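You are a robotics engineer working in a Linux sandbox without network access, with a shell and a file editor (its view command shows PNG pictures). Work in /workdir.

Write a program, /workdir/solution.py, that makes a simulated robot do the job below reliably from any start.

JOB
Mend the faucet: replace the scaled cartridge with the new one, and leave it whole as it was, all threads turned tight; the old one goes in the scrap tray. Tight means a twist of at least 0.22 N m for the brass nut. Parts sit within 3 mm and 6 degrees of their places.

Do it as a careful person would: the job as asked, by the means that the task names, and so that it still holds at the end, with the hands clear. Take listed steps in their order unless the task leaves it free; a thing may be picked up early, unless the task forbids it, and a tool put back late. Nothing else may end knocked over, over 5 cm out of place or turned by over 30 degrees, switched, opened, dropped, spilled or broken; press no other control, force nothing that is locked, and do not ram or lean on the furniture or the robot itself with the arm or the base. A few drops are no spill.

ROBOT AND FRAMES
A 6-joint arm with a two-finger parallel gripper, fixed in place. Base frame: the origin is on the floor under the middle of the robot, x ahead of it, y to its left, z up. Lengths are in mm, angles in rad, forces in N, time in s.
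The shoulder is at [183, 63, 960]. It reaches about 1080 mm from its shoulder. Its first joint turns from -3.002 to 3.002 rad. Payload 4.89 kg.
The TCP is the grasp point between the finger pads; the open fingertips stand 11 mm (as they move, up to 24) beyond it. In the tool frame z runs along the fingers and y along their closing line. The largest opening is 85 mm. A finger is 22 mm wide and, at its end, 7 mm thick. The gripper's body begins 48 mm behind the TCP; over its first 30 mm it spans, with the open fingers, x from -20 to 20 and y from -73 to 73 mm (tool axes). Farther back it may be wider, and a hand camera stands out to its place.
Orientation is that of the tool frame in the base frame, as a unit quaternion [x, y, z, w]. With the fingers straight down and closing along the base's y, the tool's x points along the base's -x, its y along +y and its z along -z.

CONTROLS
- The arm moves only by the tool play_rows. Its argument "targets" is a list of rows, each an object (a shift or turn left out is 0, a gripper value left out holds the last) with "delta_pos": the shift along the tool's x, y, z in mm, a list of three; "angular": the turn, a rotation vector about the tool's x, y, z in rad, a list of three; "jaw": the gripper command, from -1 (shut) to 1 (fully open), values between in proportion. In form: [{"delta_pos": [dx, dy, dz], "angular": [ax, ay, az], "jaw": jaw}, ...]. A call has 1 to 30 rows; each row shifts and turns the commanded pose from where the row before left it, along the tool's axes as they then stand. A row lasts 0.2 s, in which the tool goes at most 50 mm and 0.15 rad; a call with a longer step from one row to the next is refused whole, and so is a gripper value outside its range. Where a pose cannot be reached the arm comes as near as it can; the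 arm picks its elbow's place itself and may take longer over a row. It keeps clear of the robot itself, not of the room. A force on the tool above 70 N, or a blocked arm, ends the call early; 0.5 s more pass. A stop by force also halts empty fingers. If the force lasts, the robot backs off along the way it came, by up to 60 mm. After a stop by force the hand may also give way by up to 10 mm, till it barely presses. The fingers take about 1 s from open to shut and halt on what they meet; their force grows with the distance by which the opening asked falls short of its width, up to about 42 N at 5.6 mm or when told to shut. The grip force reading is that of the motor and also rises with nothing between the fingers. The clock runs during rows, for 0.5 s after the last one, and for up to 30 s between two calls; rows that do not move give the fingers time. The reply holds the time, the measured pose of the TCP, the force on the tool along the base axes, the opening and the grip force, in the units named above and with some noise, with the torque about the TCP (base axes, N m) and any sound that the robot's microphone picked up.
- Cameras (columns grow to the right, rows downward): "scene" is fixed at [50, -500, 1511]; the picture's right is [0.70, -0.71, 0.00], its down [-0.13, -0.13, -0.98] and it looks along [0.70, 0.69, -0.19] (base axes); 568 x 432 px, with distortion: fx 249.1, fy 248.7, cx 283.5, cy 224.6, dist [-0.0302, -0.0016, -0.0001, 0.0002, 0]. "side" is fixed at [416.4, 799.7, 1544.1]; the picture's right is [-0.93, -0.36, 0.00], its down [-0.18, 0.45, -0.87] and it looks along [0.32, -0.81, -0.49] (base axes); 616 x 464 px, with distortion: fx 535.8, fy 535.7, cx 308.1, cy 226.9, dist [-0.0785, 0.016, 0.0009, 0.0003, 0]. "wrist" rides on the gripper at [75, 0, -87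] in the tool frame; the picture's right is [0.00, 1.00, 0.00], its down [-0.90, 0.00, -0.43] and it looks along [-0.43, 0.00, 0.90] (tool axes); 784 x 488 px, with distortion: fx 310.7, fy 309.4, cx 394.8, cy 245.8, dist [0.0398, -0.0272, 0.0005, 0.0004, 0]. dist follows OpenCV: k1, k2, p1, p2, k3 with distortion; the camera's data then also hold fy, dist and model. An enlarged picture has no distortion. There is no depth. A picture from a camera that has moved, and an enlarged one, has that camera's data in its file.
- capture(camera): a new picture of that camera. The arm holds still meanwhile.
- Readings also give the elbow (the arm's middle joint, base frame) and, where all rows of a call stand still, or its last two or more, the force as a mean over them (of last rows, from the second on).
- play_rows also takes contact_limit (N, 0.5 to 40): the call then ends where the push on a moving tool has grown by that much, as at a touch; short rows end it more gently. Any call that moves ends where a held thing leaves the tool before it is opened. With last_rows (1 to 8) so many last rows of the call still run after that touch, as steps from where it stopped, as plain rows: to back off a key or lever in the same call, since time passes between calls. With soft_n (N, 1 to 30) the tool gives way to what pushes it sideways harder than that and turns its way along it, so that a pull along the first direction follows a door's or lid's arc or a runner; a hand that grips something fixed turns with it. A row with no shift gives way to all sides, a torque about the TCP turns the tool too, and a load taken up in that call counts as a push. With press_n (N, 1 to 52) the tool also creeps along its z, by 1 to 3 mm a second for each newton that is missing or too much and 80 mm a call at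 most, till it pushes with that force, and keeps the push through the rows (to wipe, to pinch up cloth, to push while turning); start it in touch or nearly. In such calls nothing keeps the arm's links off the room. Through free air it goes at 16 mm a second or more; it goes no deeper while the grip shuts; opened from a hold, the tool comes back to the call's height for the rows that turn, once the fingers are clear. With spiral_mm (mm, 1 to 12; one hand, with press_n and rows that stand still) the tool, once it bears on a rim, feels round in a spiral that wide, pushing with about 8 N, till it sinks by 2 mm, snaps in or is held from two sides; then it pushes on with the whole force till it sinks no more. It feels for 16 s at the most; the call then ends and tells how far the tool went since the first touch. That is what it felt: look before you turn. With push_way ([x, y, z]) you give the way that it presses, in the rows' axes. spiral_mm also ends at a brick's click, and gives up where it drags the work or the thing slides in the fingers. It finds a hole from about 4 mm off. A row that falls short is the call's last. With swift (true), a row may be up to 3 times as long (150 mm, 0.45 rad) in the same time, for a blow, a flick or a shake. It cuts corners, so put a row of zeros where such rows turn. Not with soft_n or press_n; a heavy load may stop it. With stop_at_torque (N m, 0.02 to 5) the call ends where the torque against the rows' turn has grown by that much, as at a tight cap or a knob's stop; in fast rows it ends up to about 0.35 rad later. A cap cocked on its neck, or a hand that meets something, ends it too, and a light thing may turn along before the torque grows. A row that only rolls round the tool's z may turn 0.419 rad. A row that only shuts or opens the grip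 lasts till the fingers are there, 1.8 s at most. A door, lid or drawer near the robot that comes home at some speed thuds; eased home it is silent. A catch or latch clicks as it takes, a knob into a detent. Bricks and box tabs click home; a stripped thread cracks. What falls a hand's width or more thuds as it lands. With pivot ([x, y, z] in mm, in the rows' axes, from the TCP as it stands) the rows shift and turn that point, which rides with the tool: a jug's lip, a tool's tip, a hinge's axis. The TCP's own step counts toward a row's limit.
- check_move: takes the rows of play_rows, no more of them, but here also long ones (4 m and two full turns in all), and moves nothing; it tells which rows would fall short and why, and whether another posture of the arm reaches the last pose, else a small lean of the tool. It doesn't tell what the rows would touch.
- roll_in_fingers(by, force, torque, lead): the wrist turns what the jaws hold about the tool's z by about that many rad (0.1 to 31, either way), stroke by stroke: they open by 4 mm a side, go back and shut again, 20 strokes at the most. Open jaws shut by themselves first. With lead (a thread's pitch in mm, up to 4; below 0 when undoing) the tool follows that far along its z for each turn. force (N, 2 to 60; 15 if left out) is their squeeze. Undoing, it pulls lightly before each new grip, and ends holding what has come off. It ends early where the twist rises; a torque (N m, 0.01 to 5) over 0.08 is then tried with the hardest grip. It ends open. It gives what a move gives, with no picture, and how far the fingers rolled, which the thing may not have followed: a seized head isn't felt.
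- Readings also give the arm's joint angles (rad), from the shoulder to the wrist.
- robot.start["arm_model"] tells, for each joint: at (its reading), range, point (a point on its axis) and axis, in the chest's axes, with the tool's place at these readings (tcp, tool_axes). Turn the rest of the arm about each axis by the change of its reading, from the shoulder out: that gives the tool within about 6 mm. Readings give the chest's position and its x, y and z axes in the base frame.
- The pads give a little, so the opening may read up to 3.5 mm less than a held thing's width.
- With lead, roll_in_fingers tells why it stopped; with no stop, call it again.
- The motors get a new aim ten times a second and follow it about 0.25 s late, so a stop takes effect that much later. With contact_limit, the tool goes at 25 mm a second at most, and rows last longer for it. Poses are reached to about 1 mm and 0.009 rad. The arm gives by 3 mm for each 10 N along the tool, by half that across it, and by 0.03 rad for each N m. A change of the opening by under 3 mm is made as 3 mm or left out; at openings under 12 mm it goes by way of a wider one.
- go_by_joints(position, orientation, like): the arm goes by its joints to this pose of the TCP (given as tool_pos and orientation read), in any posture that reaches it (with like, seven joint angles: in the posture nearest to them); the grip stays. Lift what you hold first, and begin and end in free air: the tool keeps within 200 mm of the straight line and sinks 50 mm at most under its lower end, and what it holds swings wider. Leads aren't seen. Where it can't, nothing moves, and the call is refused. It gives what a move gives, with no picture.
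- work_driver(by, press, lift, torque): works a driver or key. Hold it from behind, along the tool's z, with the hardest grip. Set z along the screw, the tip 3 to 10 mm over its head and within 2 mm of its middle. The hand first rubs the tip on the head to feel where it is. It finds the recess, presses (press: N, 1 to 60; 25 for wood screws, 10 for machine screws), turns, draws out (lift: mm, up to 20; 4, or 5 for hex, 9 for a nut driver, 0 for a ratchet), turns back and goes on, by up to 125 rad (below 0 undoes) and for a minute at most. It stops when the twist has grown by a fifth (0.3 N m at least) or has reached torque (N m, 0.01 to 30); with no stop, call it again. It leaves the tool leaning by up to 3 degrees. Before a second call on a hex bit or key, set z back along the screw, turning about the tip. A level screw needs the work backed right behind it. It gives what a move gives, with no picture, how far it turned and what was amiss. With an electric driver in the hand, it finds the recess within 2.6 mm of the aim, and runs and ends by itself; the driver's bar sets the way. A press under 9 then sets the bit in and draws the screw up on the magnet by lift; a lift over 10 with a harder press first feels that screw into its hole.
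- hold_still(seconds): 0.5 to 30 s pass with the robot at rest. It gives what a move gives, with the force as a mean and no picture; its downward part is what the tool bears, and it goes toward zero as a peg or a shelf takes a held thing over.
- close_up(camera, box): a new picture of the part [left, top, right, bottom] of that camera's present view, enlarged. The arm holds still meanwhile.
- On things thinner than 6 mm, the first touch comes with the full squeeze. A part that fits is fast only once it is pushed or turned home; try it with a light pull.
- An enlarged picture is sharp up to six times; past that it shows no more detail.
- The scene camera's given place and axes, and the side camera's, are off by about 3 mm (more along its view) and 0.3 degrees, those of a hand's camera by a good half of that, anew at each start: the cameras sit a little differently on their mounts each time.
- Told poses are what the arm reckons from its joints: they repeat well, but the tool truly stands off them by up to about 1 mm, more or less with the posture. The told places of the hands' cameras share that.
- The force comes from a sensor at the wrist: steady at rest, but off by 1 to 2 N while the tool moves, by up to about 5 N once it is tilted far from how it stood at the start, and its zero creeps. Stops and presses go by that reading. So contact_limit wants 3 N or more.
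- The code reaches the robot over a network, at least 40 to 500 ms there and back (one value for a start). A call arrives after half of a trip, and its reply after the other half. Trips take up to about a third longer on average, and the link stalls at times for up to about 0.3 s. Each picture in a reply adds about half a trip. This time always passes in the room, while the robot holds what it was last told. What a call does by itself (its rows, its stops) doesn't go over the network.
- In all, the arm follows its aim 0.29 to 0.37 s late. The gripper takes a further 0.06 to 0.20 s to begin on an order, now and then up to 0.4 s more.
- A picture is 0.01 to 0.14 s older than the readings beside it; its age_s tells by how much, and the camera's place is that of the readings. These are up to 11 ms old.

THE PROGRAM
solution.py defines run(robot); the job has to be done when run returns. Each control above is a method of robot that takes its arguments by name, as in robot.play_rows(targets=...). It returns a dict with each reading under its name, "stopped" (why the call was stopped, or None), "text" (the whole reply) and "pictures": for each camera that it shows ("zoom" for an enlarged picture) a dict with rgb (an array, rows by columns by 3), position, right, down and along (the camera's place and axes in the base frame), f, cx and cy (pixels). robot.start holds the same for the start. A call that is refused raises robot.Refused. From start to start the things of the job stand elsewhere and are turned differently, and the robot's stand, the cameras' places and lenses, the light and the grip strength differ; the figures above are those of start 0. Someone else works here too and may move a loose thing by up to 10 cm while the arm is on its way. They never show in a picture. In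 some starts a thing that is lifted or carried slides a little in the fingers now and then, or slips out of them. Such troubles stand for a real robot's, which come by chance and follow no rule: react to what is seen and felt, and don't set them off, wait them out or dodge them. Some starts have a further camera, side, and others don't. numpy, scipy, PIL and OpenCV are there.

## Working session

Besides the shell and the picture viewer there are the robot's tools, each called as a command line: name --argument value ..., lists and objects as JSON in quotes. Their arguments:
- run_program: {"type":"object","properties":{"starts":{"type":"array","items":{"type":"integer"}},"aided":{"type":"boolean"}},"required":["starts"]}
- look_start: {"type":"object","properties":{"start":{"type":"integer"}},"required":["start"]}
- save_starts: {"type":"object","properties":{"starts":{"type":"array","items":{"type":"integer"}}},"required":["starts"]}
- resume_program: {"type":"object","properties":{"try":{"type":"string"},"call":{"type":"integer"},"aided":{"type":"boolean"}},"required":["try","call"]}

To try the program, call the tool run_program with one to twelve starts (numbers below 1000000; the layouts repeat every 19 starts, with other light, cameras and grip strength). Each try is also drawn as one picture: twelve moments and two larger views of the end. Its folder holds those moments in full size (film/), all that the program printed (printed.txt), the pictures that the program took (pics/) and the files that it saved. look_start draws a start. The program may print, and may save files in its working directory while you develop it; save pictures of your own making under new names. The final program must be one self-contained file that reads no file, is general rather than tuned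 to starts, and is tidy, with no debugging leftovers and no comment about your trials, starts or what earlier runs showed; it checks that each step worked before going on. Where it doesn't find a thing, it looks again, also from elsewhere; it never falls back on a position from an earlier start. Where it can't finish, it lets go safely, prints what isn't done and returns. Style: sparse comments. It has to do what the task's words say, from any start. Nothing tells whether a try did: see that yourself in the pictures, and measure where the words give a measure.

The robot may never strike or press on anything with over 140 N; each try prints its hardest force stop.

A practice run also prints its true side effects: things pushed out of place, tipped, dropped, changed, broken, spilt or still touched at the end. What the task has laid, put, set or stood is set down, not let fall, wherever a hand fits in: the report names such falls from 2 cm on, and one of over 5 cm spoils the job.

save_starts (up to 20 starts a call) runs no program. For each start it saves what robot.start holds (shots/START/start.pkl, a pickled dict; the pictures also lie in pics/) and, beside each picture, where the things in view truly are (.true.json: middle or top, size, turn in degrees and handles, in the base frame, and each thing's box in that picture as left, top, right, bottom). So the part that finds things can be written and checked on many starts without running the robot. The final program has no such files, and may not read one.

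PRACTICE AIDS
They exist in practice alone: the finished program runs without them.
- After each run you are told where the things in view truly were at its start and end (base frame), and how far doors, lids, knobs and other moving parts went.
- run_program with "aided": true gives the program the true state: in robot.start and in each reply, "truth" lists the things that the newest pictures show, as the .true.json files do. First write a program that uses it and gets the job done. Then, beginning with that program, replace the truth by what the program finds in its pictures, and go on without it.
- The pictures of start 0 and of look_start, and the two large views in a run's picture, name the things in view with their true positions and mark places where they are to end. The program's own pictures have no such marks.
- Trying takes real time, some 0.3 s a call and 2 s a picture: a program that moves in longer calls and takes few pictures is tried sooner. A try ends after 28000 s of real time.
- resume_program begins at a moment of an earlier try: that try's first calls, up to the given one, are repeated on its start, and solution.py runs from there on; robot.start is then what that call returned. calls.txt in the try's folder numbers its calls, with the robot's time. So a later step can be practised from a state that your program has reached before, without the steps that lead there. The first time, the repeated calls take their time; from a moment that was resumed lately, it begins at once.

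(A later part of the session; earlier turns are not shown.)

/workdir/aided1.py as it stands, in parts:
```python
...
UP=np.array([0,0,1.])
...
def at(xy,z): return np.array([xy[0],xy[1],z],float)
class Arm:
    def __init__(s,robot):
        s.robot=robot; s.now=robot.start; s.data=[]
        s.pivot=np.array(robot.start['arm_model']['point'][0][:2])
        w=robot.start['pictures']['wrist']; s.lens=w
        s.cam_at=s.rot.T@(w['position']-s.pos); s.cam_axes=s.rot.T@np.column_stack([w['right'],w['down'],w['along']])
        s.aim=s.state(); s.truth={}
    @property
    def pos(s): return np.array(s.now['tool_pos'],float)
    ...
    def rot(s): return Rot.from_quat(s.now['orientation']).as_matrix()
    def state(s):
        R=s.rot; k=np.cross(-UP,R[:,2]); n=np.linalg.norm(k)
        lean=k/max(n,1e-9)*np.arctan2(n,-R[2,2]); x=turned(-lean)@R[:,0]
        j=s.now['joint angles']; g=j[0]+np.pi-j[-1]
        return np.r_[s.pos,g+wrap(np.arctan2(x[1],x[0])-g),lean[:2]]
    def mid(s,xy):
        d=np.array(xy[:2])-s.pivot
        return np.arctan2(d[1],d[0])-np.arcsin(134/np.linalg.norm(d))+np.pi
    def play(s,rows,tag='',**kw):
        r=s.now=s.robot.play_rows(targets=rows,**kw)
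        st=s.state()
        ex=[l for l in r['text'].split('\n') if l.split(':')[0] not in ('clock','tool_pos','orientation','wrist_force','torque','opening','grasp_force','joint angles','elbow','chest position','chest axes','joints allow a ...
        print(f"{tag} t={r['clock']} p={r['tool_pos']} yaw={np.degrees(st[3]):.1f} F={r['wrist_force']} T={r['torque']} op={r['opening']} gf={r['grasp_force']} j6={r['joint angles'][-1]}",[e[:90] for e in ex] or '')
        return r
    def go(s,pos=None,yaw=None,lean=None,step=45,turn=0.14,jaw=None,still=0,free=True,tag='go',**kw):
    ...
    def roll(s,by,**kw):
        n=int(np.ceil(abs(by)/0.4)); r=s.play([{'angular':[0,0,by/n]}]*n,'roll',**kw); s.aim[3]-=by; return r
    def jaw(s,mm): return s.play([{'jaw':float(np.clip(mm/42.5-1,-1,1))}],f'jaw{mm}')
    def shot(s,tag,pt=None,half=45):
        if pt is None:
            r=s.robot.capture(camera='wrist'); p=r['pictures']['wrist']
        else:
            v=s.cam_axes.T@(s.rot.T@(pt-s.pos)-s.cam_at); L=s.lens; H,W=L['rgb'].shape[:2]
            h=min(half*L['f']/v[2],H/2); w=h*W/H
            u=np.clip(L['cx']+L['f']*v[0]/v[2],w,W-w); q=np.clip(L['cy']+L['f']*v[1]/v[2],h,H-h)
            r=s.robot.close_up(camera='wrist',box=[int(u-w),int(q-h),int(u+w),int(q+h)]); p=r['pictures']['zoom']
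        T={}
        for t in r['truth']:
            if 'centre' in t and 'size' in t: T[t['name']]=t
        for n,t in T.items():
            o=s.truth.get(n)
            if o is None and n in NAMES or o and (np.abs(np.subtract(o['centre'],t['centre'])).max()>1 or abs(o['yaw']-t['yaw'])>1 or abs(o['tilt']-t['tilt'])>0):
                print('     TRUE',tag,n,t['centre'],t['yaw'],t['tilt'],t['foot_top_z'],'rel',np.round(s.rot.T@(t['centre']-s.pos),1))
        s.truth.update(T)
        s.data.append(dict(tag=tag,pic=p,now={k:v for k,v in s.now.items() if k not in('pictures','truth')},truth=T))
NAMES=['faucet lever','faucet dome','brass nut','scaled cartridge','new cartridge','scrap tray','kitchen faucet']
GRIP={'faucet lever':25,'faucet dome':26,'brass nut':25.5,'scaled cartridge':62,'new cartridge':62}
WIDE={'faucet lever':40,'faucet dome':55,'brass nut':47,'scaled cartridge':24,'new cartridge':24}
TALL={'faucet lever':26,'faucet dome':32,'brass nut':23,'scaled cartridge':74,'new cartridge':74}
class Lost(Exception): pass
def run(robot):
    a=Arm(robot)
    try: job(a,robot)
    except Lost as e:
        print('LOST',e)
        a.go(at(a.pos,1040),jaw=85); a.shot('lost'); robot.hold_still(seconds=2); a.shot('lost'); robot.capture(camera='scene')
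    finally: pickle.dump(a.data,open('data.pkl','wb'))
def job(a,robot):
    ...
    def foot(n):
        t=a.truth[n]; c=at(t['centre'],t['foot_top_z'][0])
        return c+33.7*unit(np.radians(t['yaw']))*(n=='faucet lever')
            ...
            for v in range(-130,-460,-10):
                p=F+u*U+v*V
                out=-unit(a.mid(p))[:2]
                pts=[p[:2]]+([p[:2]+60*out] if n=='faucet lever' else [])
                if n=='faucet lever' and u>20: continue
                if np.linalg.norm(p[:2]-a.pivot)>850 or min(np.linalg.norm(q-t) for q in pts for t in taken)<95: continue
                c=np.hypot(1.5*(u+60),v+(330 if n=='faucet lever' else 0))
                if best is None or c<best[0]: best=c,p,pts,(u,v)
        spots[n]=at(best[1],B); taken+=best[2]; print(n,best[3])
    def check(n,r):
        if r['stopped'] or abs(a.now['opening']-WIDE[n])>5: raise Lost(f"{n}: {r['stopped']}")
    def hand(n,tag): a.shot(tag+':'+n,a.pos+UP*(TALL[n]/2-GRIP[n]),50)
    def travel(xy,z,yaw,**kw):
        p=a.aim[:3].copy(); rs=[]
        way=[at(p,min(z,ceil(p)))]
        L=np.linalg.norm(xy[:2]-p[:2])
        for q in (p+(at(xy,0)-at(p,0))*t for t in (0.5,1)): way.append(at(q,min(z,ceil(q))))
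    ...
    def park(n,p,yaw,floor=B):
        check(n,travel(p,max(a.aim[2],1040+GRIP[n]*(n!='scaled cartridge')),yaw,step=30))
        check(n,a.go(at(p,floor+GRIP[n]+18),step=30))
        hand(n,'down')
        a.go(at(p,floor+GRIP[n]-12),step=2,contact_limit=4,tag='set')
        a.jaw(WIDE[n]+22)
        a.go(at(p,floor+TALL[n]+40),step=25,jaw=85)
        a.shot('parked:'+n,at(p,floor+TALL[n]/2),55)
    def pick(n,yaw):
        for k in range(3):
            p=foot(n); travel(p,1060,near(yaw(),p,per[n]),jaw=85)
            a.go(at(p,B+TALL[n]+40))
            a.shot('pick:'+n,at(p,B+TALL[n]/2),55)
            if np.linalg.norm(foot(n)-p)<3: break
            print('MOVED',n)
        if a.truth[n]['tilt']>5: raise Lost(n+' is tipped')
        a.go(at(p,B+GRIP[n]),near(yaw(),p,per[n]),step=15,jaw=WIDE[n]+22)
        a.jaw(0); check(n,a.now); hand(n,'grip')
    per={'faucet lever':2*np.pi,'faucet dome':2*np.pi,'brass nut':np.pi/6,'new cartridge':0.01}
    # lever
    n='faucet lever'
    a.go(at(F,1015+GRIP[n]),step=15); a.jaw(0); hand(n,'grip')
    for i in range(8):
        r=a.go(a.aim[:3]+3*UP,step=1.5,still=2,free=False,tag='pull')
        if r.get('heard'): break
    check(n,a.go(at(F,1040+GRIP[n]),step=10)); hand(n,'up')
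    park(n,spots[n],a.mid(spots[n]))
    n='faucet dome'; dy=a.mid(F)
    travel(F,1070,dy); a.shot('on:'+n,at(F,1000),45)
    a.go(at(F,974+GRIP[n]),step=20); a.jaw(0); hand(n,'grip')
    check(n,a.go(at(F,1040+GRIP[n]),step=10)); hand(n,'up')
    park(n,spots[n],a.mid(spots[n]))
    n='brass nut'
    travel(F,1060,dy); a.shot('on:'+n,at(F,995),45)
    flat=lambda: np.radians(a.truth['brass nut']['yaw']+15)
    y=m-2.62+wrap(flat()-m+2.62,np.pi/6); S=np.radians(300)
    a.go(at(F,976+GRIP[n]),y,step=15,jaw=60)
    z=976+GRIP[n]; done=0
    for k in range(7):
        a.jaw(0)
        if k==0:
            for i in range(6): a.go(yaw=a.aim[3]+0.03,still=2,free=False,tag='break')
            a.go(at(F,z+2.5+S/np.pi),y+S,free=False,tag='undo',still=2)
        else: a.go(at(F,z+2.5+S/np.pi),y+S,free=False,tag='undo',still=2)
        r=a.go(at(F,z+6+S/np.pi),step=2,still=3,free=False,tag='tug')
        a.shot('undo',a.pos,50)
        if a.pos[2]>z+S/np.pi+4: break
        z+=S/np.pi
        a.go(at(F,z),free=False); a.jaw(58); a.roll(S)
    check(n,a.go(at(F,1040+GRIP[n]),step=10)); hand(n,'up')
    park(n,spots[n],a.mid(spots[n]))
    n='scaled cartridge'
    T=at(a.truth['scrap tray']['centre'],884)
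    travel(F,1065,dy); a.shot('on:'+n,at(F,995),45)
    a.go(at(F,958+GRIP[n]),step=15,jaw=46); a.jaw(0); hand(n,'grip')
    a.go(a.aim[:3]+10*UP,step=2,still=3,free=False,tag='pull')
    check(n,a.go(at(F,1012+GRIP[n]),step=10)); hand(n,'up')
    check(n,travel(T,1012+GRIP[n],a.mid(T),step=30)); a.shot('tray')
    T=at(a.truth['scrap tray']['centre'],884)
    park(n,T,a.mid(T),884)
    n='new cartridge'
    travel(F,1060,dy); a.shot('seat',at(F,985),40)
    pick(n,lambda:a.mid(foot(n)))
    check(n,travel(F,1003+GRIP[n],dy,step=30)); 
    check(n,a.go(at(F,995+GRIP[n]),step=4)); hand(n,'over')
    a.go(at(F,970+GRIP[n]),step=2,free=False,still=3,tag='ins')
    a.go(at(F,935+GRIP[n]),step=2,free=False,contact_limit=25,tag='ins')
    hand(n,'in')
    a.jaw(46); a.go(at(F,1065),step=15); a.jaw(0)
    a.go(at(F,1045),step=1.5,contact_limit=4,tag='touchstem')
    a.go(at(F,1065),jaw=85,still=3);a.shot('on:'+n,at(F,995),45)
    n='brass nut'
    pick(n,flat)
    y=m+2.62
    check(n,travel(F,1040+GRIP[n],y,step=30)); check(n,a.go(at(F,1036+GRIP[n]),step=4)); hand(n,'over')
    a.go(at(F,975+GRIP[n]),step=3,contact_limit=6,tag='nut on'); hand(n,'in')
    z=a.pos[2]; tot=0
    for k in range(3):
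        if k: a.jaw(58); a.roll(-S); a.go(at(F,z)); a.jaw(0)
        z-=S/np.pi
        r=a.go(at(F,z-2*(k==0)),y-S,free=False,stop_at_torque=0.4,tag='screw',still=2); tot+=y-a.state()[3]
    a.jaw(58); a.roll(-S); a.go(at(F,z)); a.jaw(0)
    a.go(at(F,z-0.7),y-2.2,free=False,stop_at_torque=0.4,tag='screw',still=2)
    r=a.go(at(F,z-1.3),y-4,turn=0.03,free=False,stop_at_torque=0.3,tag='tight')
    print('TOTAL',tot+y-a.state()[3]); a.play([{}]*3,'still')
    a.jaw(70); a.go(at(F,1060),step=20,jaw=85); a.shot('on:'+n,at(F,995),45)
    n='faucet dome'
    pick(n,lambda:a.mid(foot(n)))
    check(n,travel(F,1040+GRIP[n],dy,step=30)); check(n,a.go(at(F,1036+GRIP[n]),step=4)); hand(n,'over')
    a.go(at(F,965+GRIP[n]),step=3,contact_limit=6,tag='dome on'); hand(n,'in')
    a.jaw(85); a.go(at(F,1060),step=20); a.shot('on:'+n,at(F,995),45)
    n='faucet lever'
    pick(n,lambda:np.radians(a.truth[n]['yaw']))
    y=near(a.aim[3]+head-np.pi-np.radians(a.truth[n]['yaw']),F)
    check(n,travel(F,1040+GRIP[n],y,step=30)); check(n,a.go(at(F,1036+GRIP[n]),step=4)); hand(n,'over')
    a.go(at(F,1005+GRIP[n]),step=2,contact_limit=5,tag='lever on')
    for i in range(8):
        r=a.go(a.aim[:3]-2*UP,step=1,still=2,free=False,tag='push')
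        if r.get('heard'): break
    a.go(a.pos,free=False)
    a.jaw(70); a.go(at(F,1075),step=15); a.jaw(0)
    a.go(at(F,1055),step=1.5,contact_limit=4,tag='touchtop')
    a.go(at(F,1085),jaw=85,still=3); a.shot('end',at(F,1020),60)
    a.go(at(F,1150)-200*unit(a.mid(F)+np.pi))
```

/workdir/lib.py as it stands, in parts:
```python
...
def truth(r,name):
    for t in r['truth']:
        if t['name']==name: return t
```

View /workdir/my/m.png

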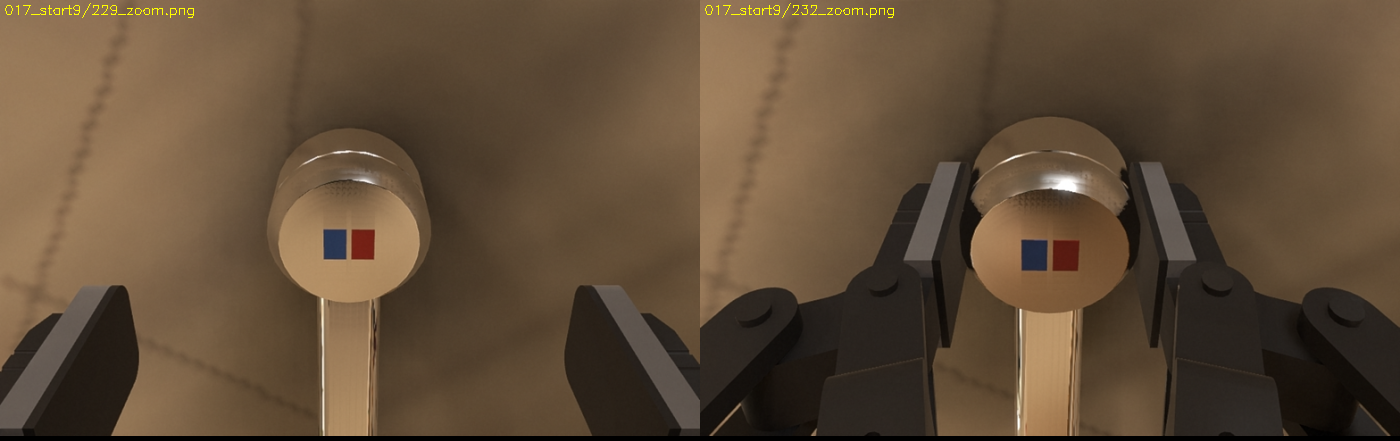

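```bash
cd /workdir && cat > solution.py <<'E'
import numpy as np
def show(r,tag):
    print(tag,r.get('clock'),r.get('tool_pos'),r.get('opening'),r.get('grasp_force'),r.get('stopped'),r.get('heard'),[(t['centre'],t['yaw'],t['tilt']) for t in r['truth'] if t['name']=='faucet lever' and 'tilt' in t])
def run(robot):
    for i in range(8):
        r=robot.play_rows(targets=[{'delta_pos':[0,0,-20]}]); show(r,'up')
        show(robot.capture(camera='wrist'),'   pic')
        if r['stopped']: break
    for i in range(3):
        robot.hold_still(seconds=0.5); show(robot.capture(camera='wrist'),'   pic')
E
```

```text
(no output)
```

resume_program --try "017_start9" --call 196 --aided true

```text
start 9: the program ran to its end; ended at 353 s after 16 calls; force stops 0; side effects: none; picture: runs/018_start9/film.png
truly, at the start (base frame, mm): new cartridge middle [795.0, 464.0, 917.0], turned -53.0 degrees; faucet dome middle [661.0, 562.0, 990.0], turned -45.0 degrees; faucet lever middle [637.0, 586.0, 1034.0], turned -45.0 degrees; scaled cartridge middle [661.0, 562.0, 995.0], turned -45.0 degrees; scrap tray top [428.0, 774.0, 884.0], turned 45.0 degrees
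truly, at the end (base frame, mm): new cartridge middle [661.0, 562.0, 995.0], turned -43.0 degrees; faucet dome middle [661.0, 561.0, 990.0], turned -45.0 degrees; faucet lever middle [778.0, 405.0, 898.0], turned -36.0 degrees; scaled cartridge middle [427.0, 773.0, 921.0], turned -24.0 degrees; scrap tray top [428.0, 774.0, 884.0], turned 45.0 degrees; salvaged batten middle [983.0, 474.0, 899.0], turned -47.0 degrees; left batten screw middle [908.0, 554.0, 910.0], slid to 22.0 (shut 0.0, open 22.0); hanging cleat middle [1061.0, 552.0, 899.0], turned -43.0 degrees; left cleat screw middle [988.0, 620.0, 932.0], slid to 0.0 (shut 0.0, open 22.0); kitchen faucet middle [615.0, 608.0, 942.0], turned -46.0 degrees; drawer front middle [1252.0, 247.0, 889.0], turned -45.0 degrees
truly, parts that move: charged battery gauge button slides from 0 (shut) to 2 (open) mm: -0 at the start, -0 to -0 on the way, -0 at the end; glue gun trigger slides from 0 (shut) to 12 (open) mm: -0 at the start, -0 to -0 on the way, -0 at the end; glue gun switch turns from -25 (shut) to 25 (open) degrees: -25 at the start, -25 to -25 on the way, -25 at the end; vice jaw slides from 0 (shut) to 80 (open) mm: -0 at the start, -0 to -0 on the way, -0 at the end; vice screw bar turns from 0 (shut) to 200 (open) degrees: -0 at the start, -0 to -0 on the way, -0 at the end; impact driver chuck turns from 0 (shut) to 360 (open) degrees: 0 at the start, 0 to 0 on the way, 0 at the end; left batten screw slides from 0 (shut) to 22 (open) mm: 22 at the start, 22 to 22 on the way, 22 at the end; left cleat screw slides from 0 (shut) to 22 (open) mm: 0 at the start, 0 to 0 on the way, 0 at the end
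up 344.8 [852.5, 288.0, 924.3] 40.1 39.9 None None [([886.0, 294.0, 918.0], -170.0, 0)]
   pic None None None None None None [([886.0, 294.0, 918.0], -170.0, 0)]
up 345.8 [852.5, 287.9, 944.7] 40.1 39.7 None None [([885.0, 294.0, 938.0], -170.0, 0)]
   pic None None None None None None [([885.0, 294.0, 938.0], -170.0, 0)]
up 346.8 [852.7, 287.8, 964.5] 40.1 39.7 None None [([886.0, 294.0, 958.0], -170.0, 0)]
   pic None None None None None None [([886.0, 294.0, 958.0], -170.0, 0)]
up 347.9 [852.5, 288.1, 984.9] 40.1 39.5 None None [([886.0, 294.0, 979.0], -170.0, 0)]
   pic None None None None None None [([886.0, 294.0, 979.0], -170.0, 0)]
up 349.2 [852.5, 288.1, 1004.8] 6.1 1.0 stopped in row 1: the held thing left the tool; the commanded pose is now the measured one None [([814.0, 364.0, 933.0], 4.0, 56)]
   pic None None None None None None [([795.0, 377.0, 920.0], -30.0, 27)]
   pic None None None None None None [([778.0, 405.0, 898.0], -36.0, 0)]
   pic None None None None None None [([778.0, 405.0, 898.0], -36.0, 0)]
   pic None None None None None None [([778.0, 405.0, 898.0], -36.0, 0)]
```

```bash
cd /workdir && cat > solution.py <<'E'
import numpy as np
def show(r,tag):
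    print(tag,r.get('clock'),r.get('tool_pos'),r.get('opening'),r.get('grasp_force'),r.get('wrist_force'),r.get('stopped'),r.get('heard'),[(t['centre'],t['yaw'],t['tilt']) for t in r['truth'] if t['name']=='faucet lever' and 'tilt' in t])
def run(robot):
    show(robot.play_rows(targets=[{'jaw':46/42.5-1}]),'open')
    show(robot.play_rows(targets=[{'jaw':38/42.5-1}]),'grip')
    for i in range(8):
        r=robot.play_rows(targets=[{'delta_pos':[0,0,-20]}]); show(r,'up')
        if r['stopped'] or r.get('heard'): break
    for i in range(3):
        show(robot.hold_still(seconds=0.5),'still'); robot.capture(camera='wrist')
E
```

```text
(no output)
```

resume_program --try "017_start9" --call 196 --aided true

```text
start 9: the program ran to its end; ended at 357 s after 16 calls; force stops 0; side effects: faucet lever is still touched; picture: runs/019_start9/film.png
truly, at the start (base frame, mm): new cartridge middle [795.0, 464.0, 917.0], turned -53.0 degrees; faucet dome middle [661.0, 562.0, 990.0], turned -45.0 degrees; faucet lever middle [637.0, 586.0, 1034.0], turned -45.0 degrees; scaled cartridge middle [661.0, 562.0, 995.0], turned -45.0 degrees; scrap tray top [428.0, 774.0, 884.0], turned 45.0 degrees
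truly, at the end (base frame, mm): new cartridge middle [661.0, 562.0, 995.0], turned -43.0 degrees; faucet dome middle [661.0, 561.0, 990.0], turned -45.0 degrees; faucet lever middle [886.0, 294.0, 1058.0], turned -170.0 degrees; scaled cartridge middle [427.0, 773.0, 921.0], turned -24.0 degrees; scrap tray top [428.0, 774.0, 884.0], turned 45.0 degrees; right batten screw middle [1058.0, 393.0, 910.0], slid to 22.0 (shut 0.0, open 22.0); salvaged batten middle [983.0, 474.0, 899.0], turned -47.0 degrees; left batten screw middle [908.0, 554.0, 910.0], slid to 22.0 (shut 0.0, open 22.0); hanging cleat middle [1061.0, 552.0, 899.0], turned -43.0 degrees; left cleat screw middle [988.0, 620.0, 932.0], slid to 0.0 (shut 0.0, open 22.0); kitchen faucet middle [615.0, 608.0, 942.0], turned -46.0 degrees; drawer front middle [1252.0, 247.0, 889.0], turned -45.0 degrees
truly, parts that move: left batten screw slides from 0 (shut) to 22 (open) mm: 22 at the start, 22 to 22 on the way, 22 at the end; right batten screw slides from 0 (shut) to 22 (open) mm: 22 at the start, 22 to 22 on the way, 22 at the end; left cleat screw slides from 0 (shut) to 22 (open) mm: 0 at the start, 0 to 0 on the way, 0 at the end
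open 345.0 [852.7, 287.8, 904.8] 46.0 0.1 [1.5, 0.4, -1.0] None None [([885.0, 294.0, 898.0], -170.0, 0)]
grip 346.1 [852.6, 287.9, 904.8] 40.1 18.4 [1.8, 0.7, -0.9] None None [([885.0, 294.0, 898.0], -170.0, 0)]
up 347.0 [852.2, 287.8, 924.0] 40.1 18.7 [0.8, 0.3, -1.3] None None [([885.0, 294.0, 918.0], -170.0, 0)]
up 347.9 [852.6, 287.9, 944.7] 40.1 18.0 [1.1, 0.8, -0.6] None None [([885.0, 294.0, 938.0], -170.0, 0)]
up 348.7 [852.7, 288.0, 964.7] 40.1 19.0 [0.6, 0.6, -1.2] None None [([886.0, 294.0, 958.0], -170.0, 0)]
up 349.6 [852.6, 288.1, 984.9] 40.1 18.6 [0.8, -0.1, -1.1] None None [([886.0, 294.0, 979.0], -170.0, 0)]
up 350.5 [852.6, 288.1, 1003.9] 40.1 18.4 [1.1, 1.0, -0.9] None None [([885.0, 294.0, 998.0], -170.0, 0)]
up 351.4 [852.4, 288.3, 1024.2] 40.1 17.9 [-0.1, 0.1, -1.5] None None [([885.0, 294.0, 1018.0], -170.0, 0)]
up 352.3 [852.4, 288.2, 1043.9] 40.1 18.7 [0.5, 0.4, -2.0] None None [([885.0, 294.0, 1038.0], -170.0, 0)]
up 353.2 [852.9, 288.2, 1064.3] 40.1 18.7 [0.8, 0.6, -0.8] None None [([885.0, 294.0, 1058.0], -170.0, 0)]
still 354.4 [852.9, 288.2, 1064.4] 40.1 18.4 [1.3, 0.3, -1.3] None None [([885.0, 294.0, 1058.0], -170.0, 0)]
still 355.6 [852.9, 288.2, 1064.4] 40.1 18.3 [1.4, 0.1, -1.3] None None [([886.0, 294.0, 1058.0], -170.0, 0)]
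still 356.8 [852.9, 288.2, 1064.4] 40.1 18.4 [1.3, 0.3, -1.0] None None [([885.0, 294.0, 1058.0], -170.0, 0)]
```

```bash
cd /workdir && python3 - <<'E'
s=open('aided1.py').read()
s=s.replace("        print(f\"{tag} t=","        log(f\"{tag} t=").replace("                print('     TRUE'","                log('     TRUE'").replace("; print(n,best[3])","; log(n,best[3])")
s=s.replace("class Arm:","LOG=open('log.txt','w')\ndef log(*a): print(*a,file=LOG,flush=True)\nclass Arm:")
s=s.replace("a.jaw(0); check(n,a.now); hand(n,'grip')","a.jaw(WIDE[n]-3.5); check(n,a.now); hand(n,'grip')")
s=s.replace("    check(n,a.go(at(F,1040+GRIP[n]),step=10)); hand(n,'up')\n    park(n,spots[n],a.mid(spots[n]))\n    n='faucet dome'","    a.jaw(WIDE[n]-3.5); check(n,a.go(at(F,1040+GRIP[n]),step=10)); hand(n,'up')\n    park(n,spots[n],a.mid(spots[n]))\n    n='faucet dome'")
s=s.replace("a.go(at(F,974+GRIP[n]),step=20); a.jaw(0)","a.go(at(F,974+GRIP[n]),step=20); a.jaw(WIDE[n]-4.5)")
s=s.replace("        a.go(at(F,z),free=False); a.jaw(58); a.roll(S)\n","        a.go(at(F,z),free=False); a.jaw(58); a.roll(S)\n    a.jaw(WIDE[n]-4)\n")
s=s.replace("    check(n,a.go(at(F,1012+GRIP[n]),step=10))","    a.jaw(WIDE[n]-3.5); check(n,a.go(at(F,1012+GRIP[n]),step=10))")
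s=s.replace("hand(n,'over')\n    a.go(at(F,970","hand(n,'over'); a.jaw(0)\n    a.go(at(F,970")
s=s.replace("tag='nut on'); hand(n,'in')","tag='nut on'); hand(n,'in'); a.jaw(58); a.go(at(F,foot(n)[2]+GRIP[n]),step=5); a.jaw(0)")
s=s.replace("tag='lever on')","tag='lever on'); a.jaw(0)")
s=s.replace("            for i in range(6): a.go(yaw=a.aim[3]+0.03,still=2,free=False,tag='break')\n","")
s=s.replace("    print('TOTAL',tot+y-a.state()[3]); a.play([{}]*3,'still')\n","""    print('TOTAL',tot+y-a.state()[3]); a.play([{}]*3,'still'); tz=[]
    for i in range(25):
        q=[a.go(yaw=a.aim[3]-0.025,free=False,still=1,tag='step')['torque'][2]]+[a.play([{}],'still')['torque'][2] for _ in range(2)]
        tz.append(q)
        if np.median(q)>0.42: break
    print('TIGHT',tz,tot+y-a.state()[3])
""")
s=s.replace("    def hand(n,tag): a.shot(tag+':'+n,a.pos+UP*(TALL[n]/2-GRIP[n]),50)","""    def hand(n,tag):
        a.shot(tag+':'+n,a.pos+UP*(TALL[n]/2-GRIP[n]),50)
        d=a.rot.T@(foot(n)-a.pos)-[0,0,GRIP[n]]
        if np.abs(d).max()>2.5 or a.truth[n]['tilt']>1: print('SLID',tag,n,np.round(d,1),a.truth[n]['tilt'])""")
s=s.replace("        if r.get('heard'): break\n    a.jaw(WIDE","        if r.get('heard'): break\n    print('PULL',i)\n    a.jaw(WIDE")
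s=s.replace("        if r.get('heard'): break\n    a.go(a.pos,free=False)","        if r.get('heard'): break\n    print('PUSH',i,r['wrist_force'],r.get('heard'))\n    a.go(a.pos,free=False)")
s=s.replace("    a.go(at(F,970+GRIP[n]),step=2,free=False,still=3,tag='ins')","    print('INS',a.go(at(F,970+GRIP[n]),step=2,free=False,still=3,tag='ins')['wrist_force'])")
s=s.replace("    a.go(a.aim[:3]+10*UP,step=2,still=3,free=False,tag='pull')","    print('OUT',a.go(a.aim[:3]+10*UP,step=2,still=3,free=False,tag='pull')['wrist_force'])")
s=s.replace("a.shot('lost'); robot.capture(camera='scene')","a.shot('lost'); print([(n,t['centre'],t['tilt']) for n,t in a.truth.items() if n in NAMES[:5]])")
s=s.replace("print('MOVED',n)","print('MOVED',n,foot(n)-p)")
s=s.replace("    T=at(a.truth['scrap tray']['centre'],884)\n    park","    print('TRAY',at(a.truth['scrap tray']['centre'],884)-T); T=at(a.truth['scrap tray']['centre'],884)\n    park")
open('aided1.py','w').write(s)
E
cp aided1.py solution.py
```

```text
(no output)
```

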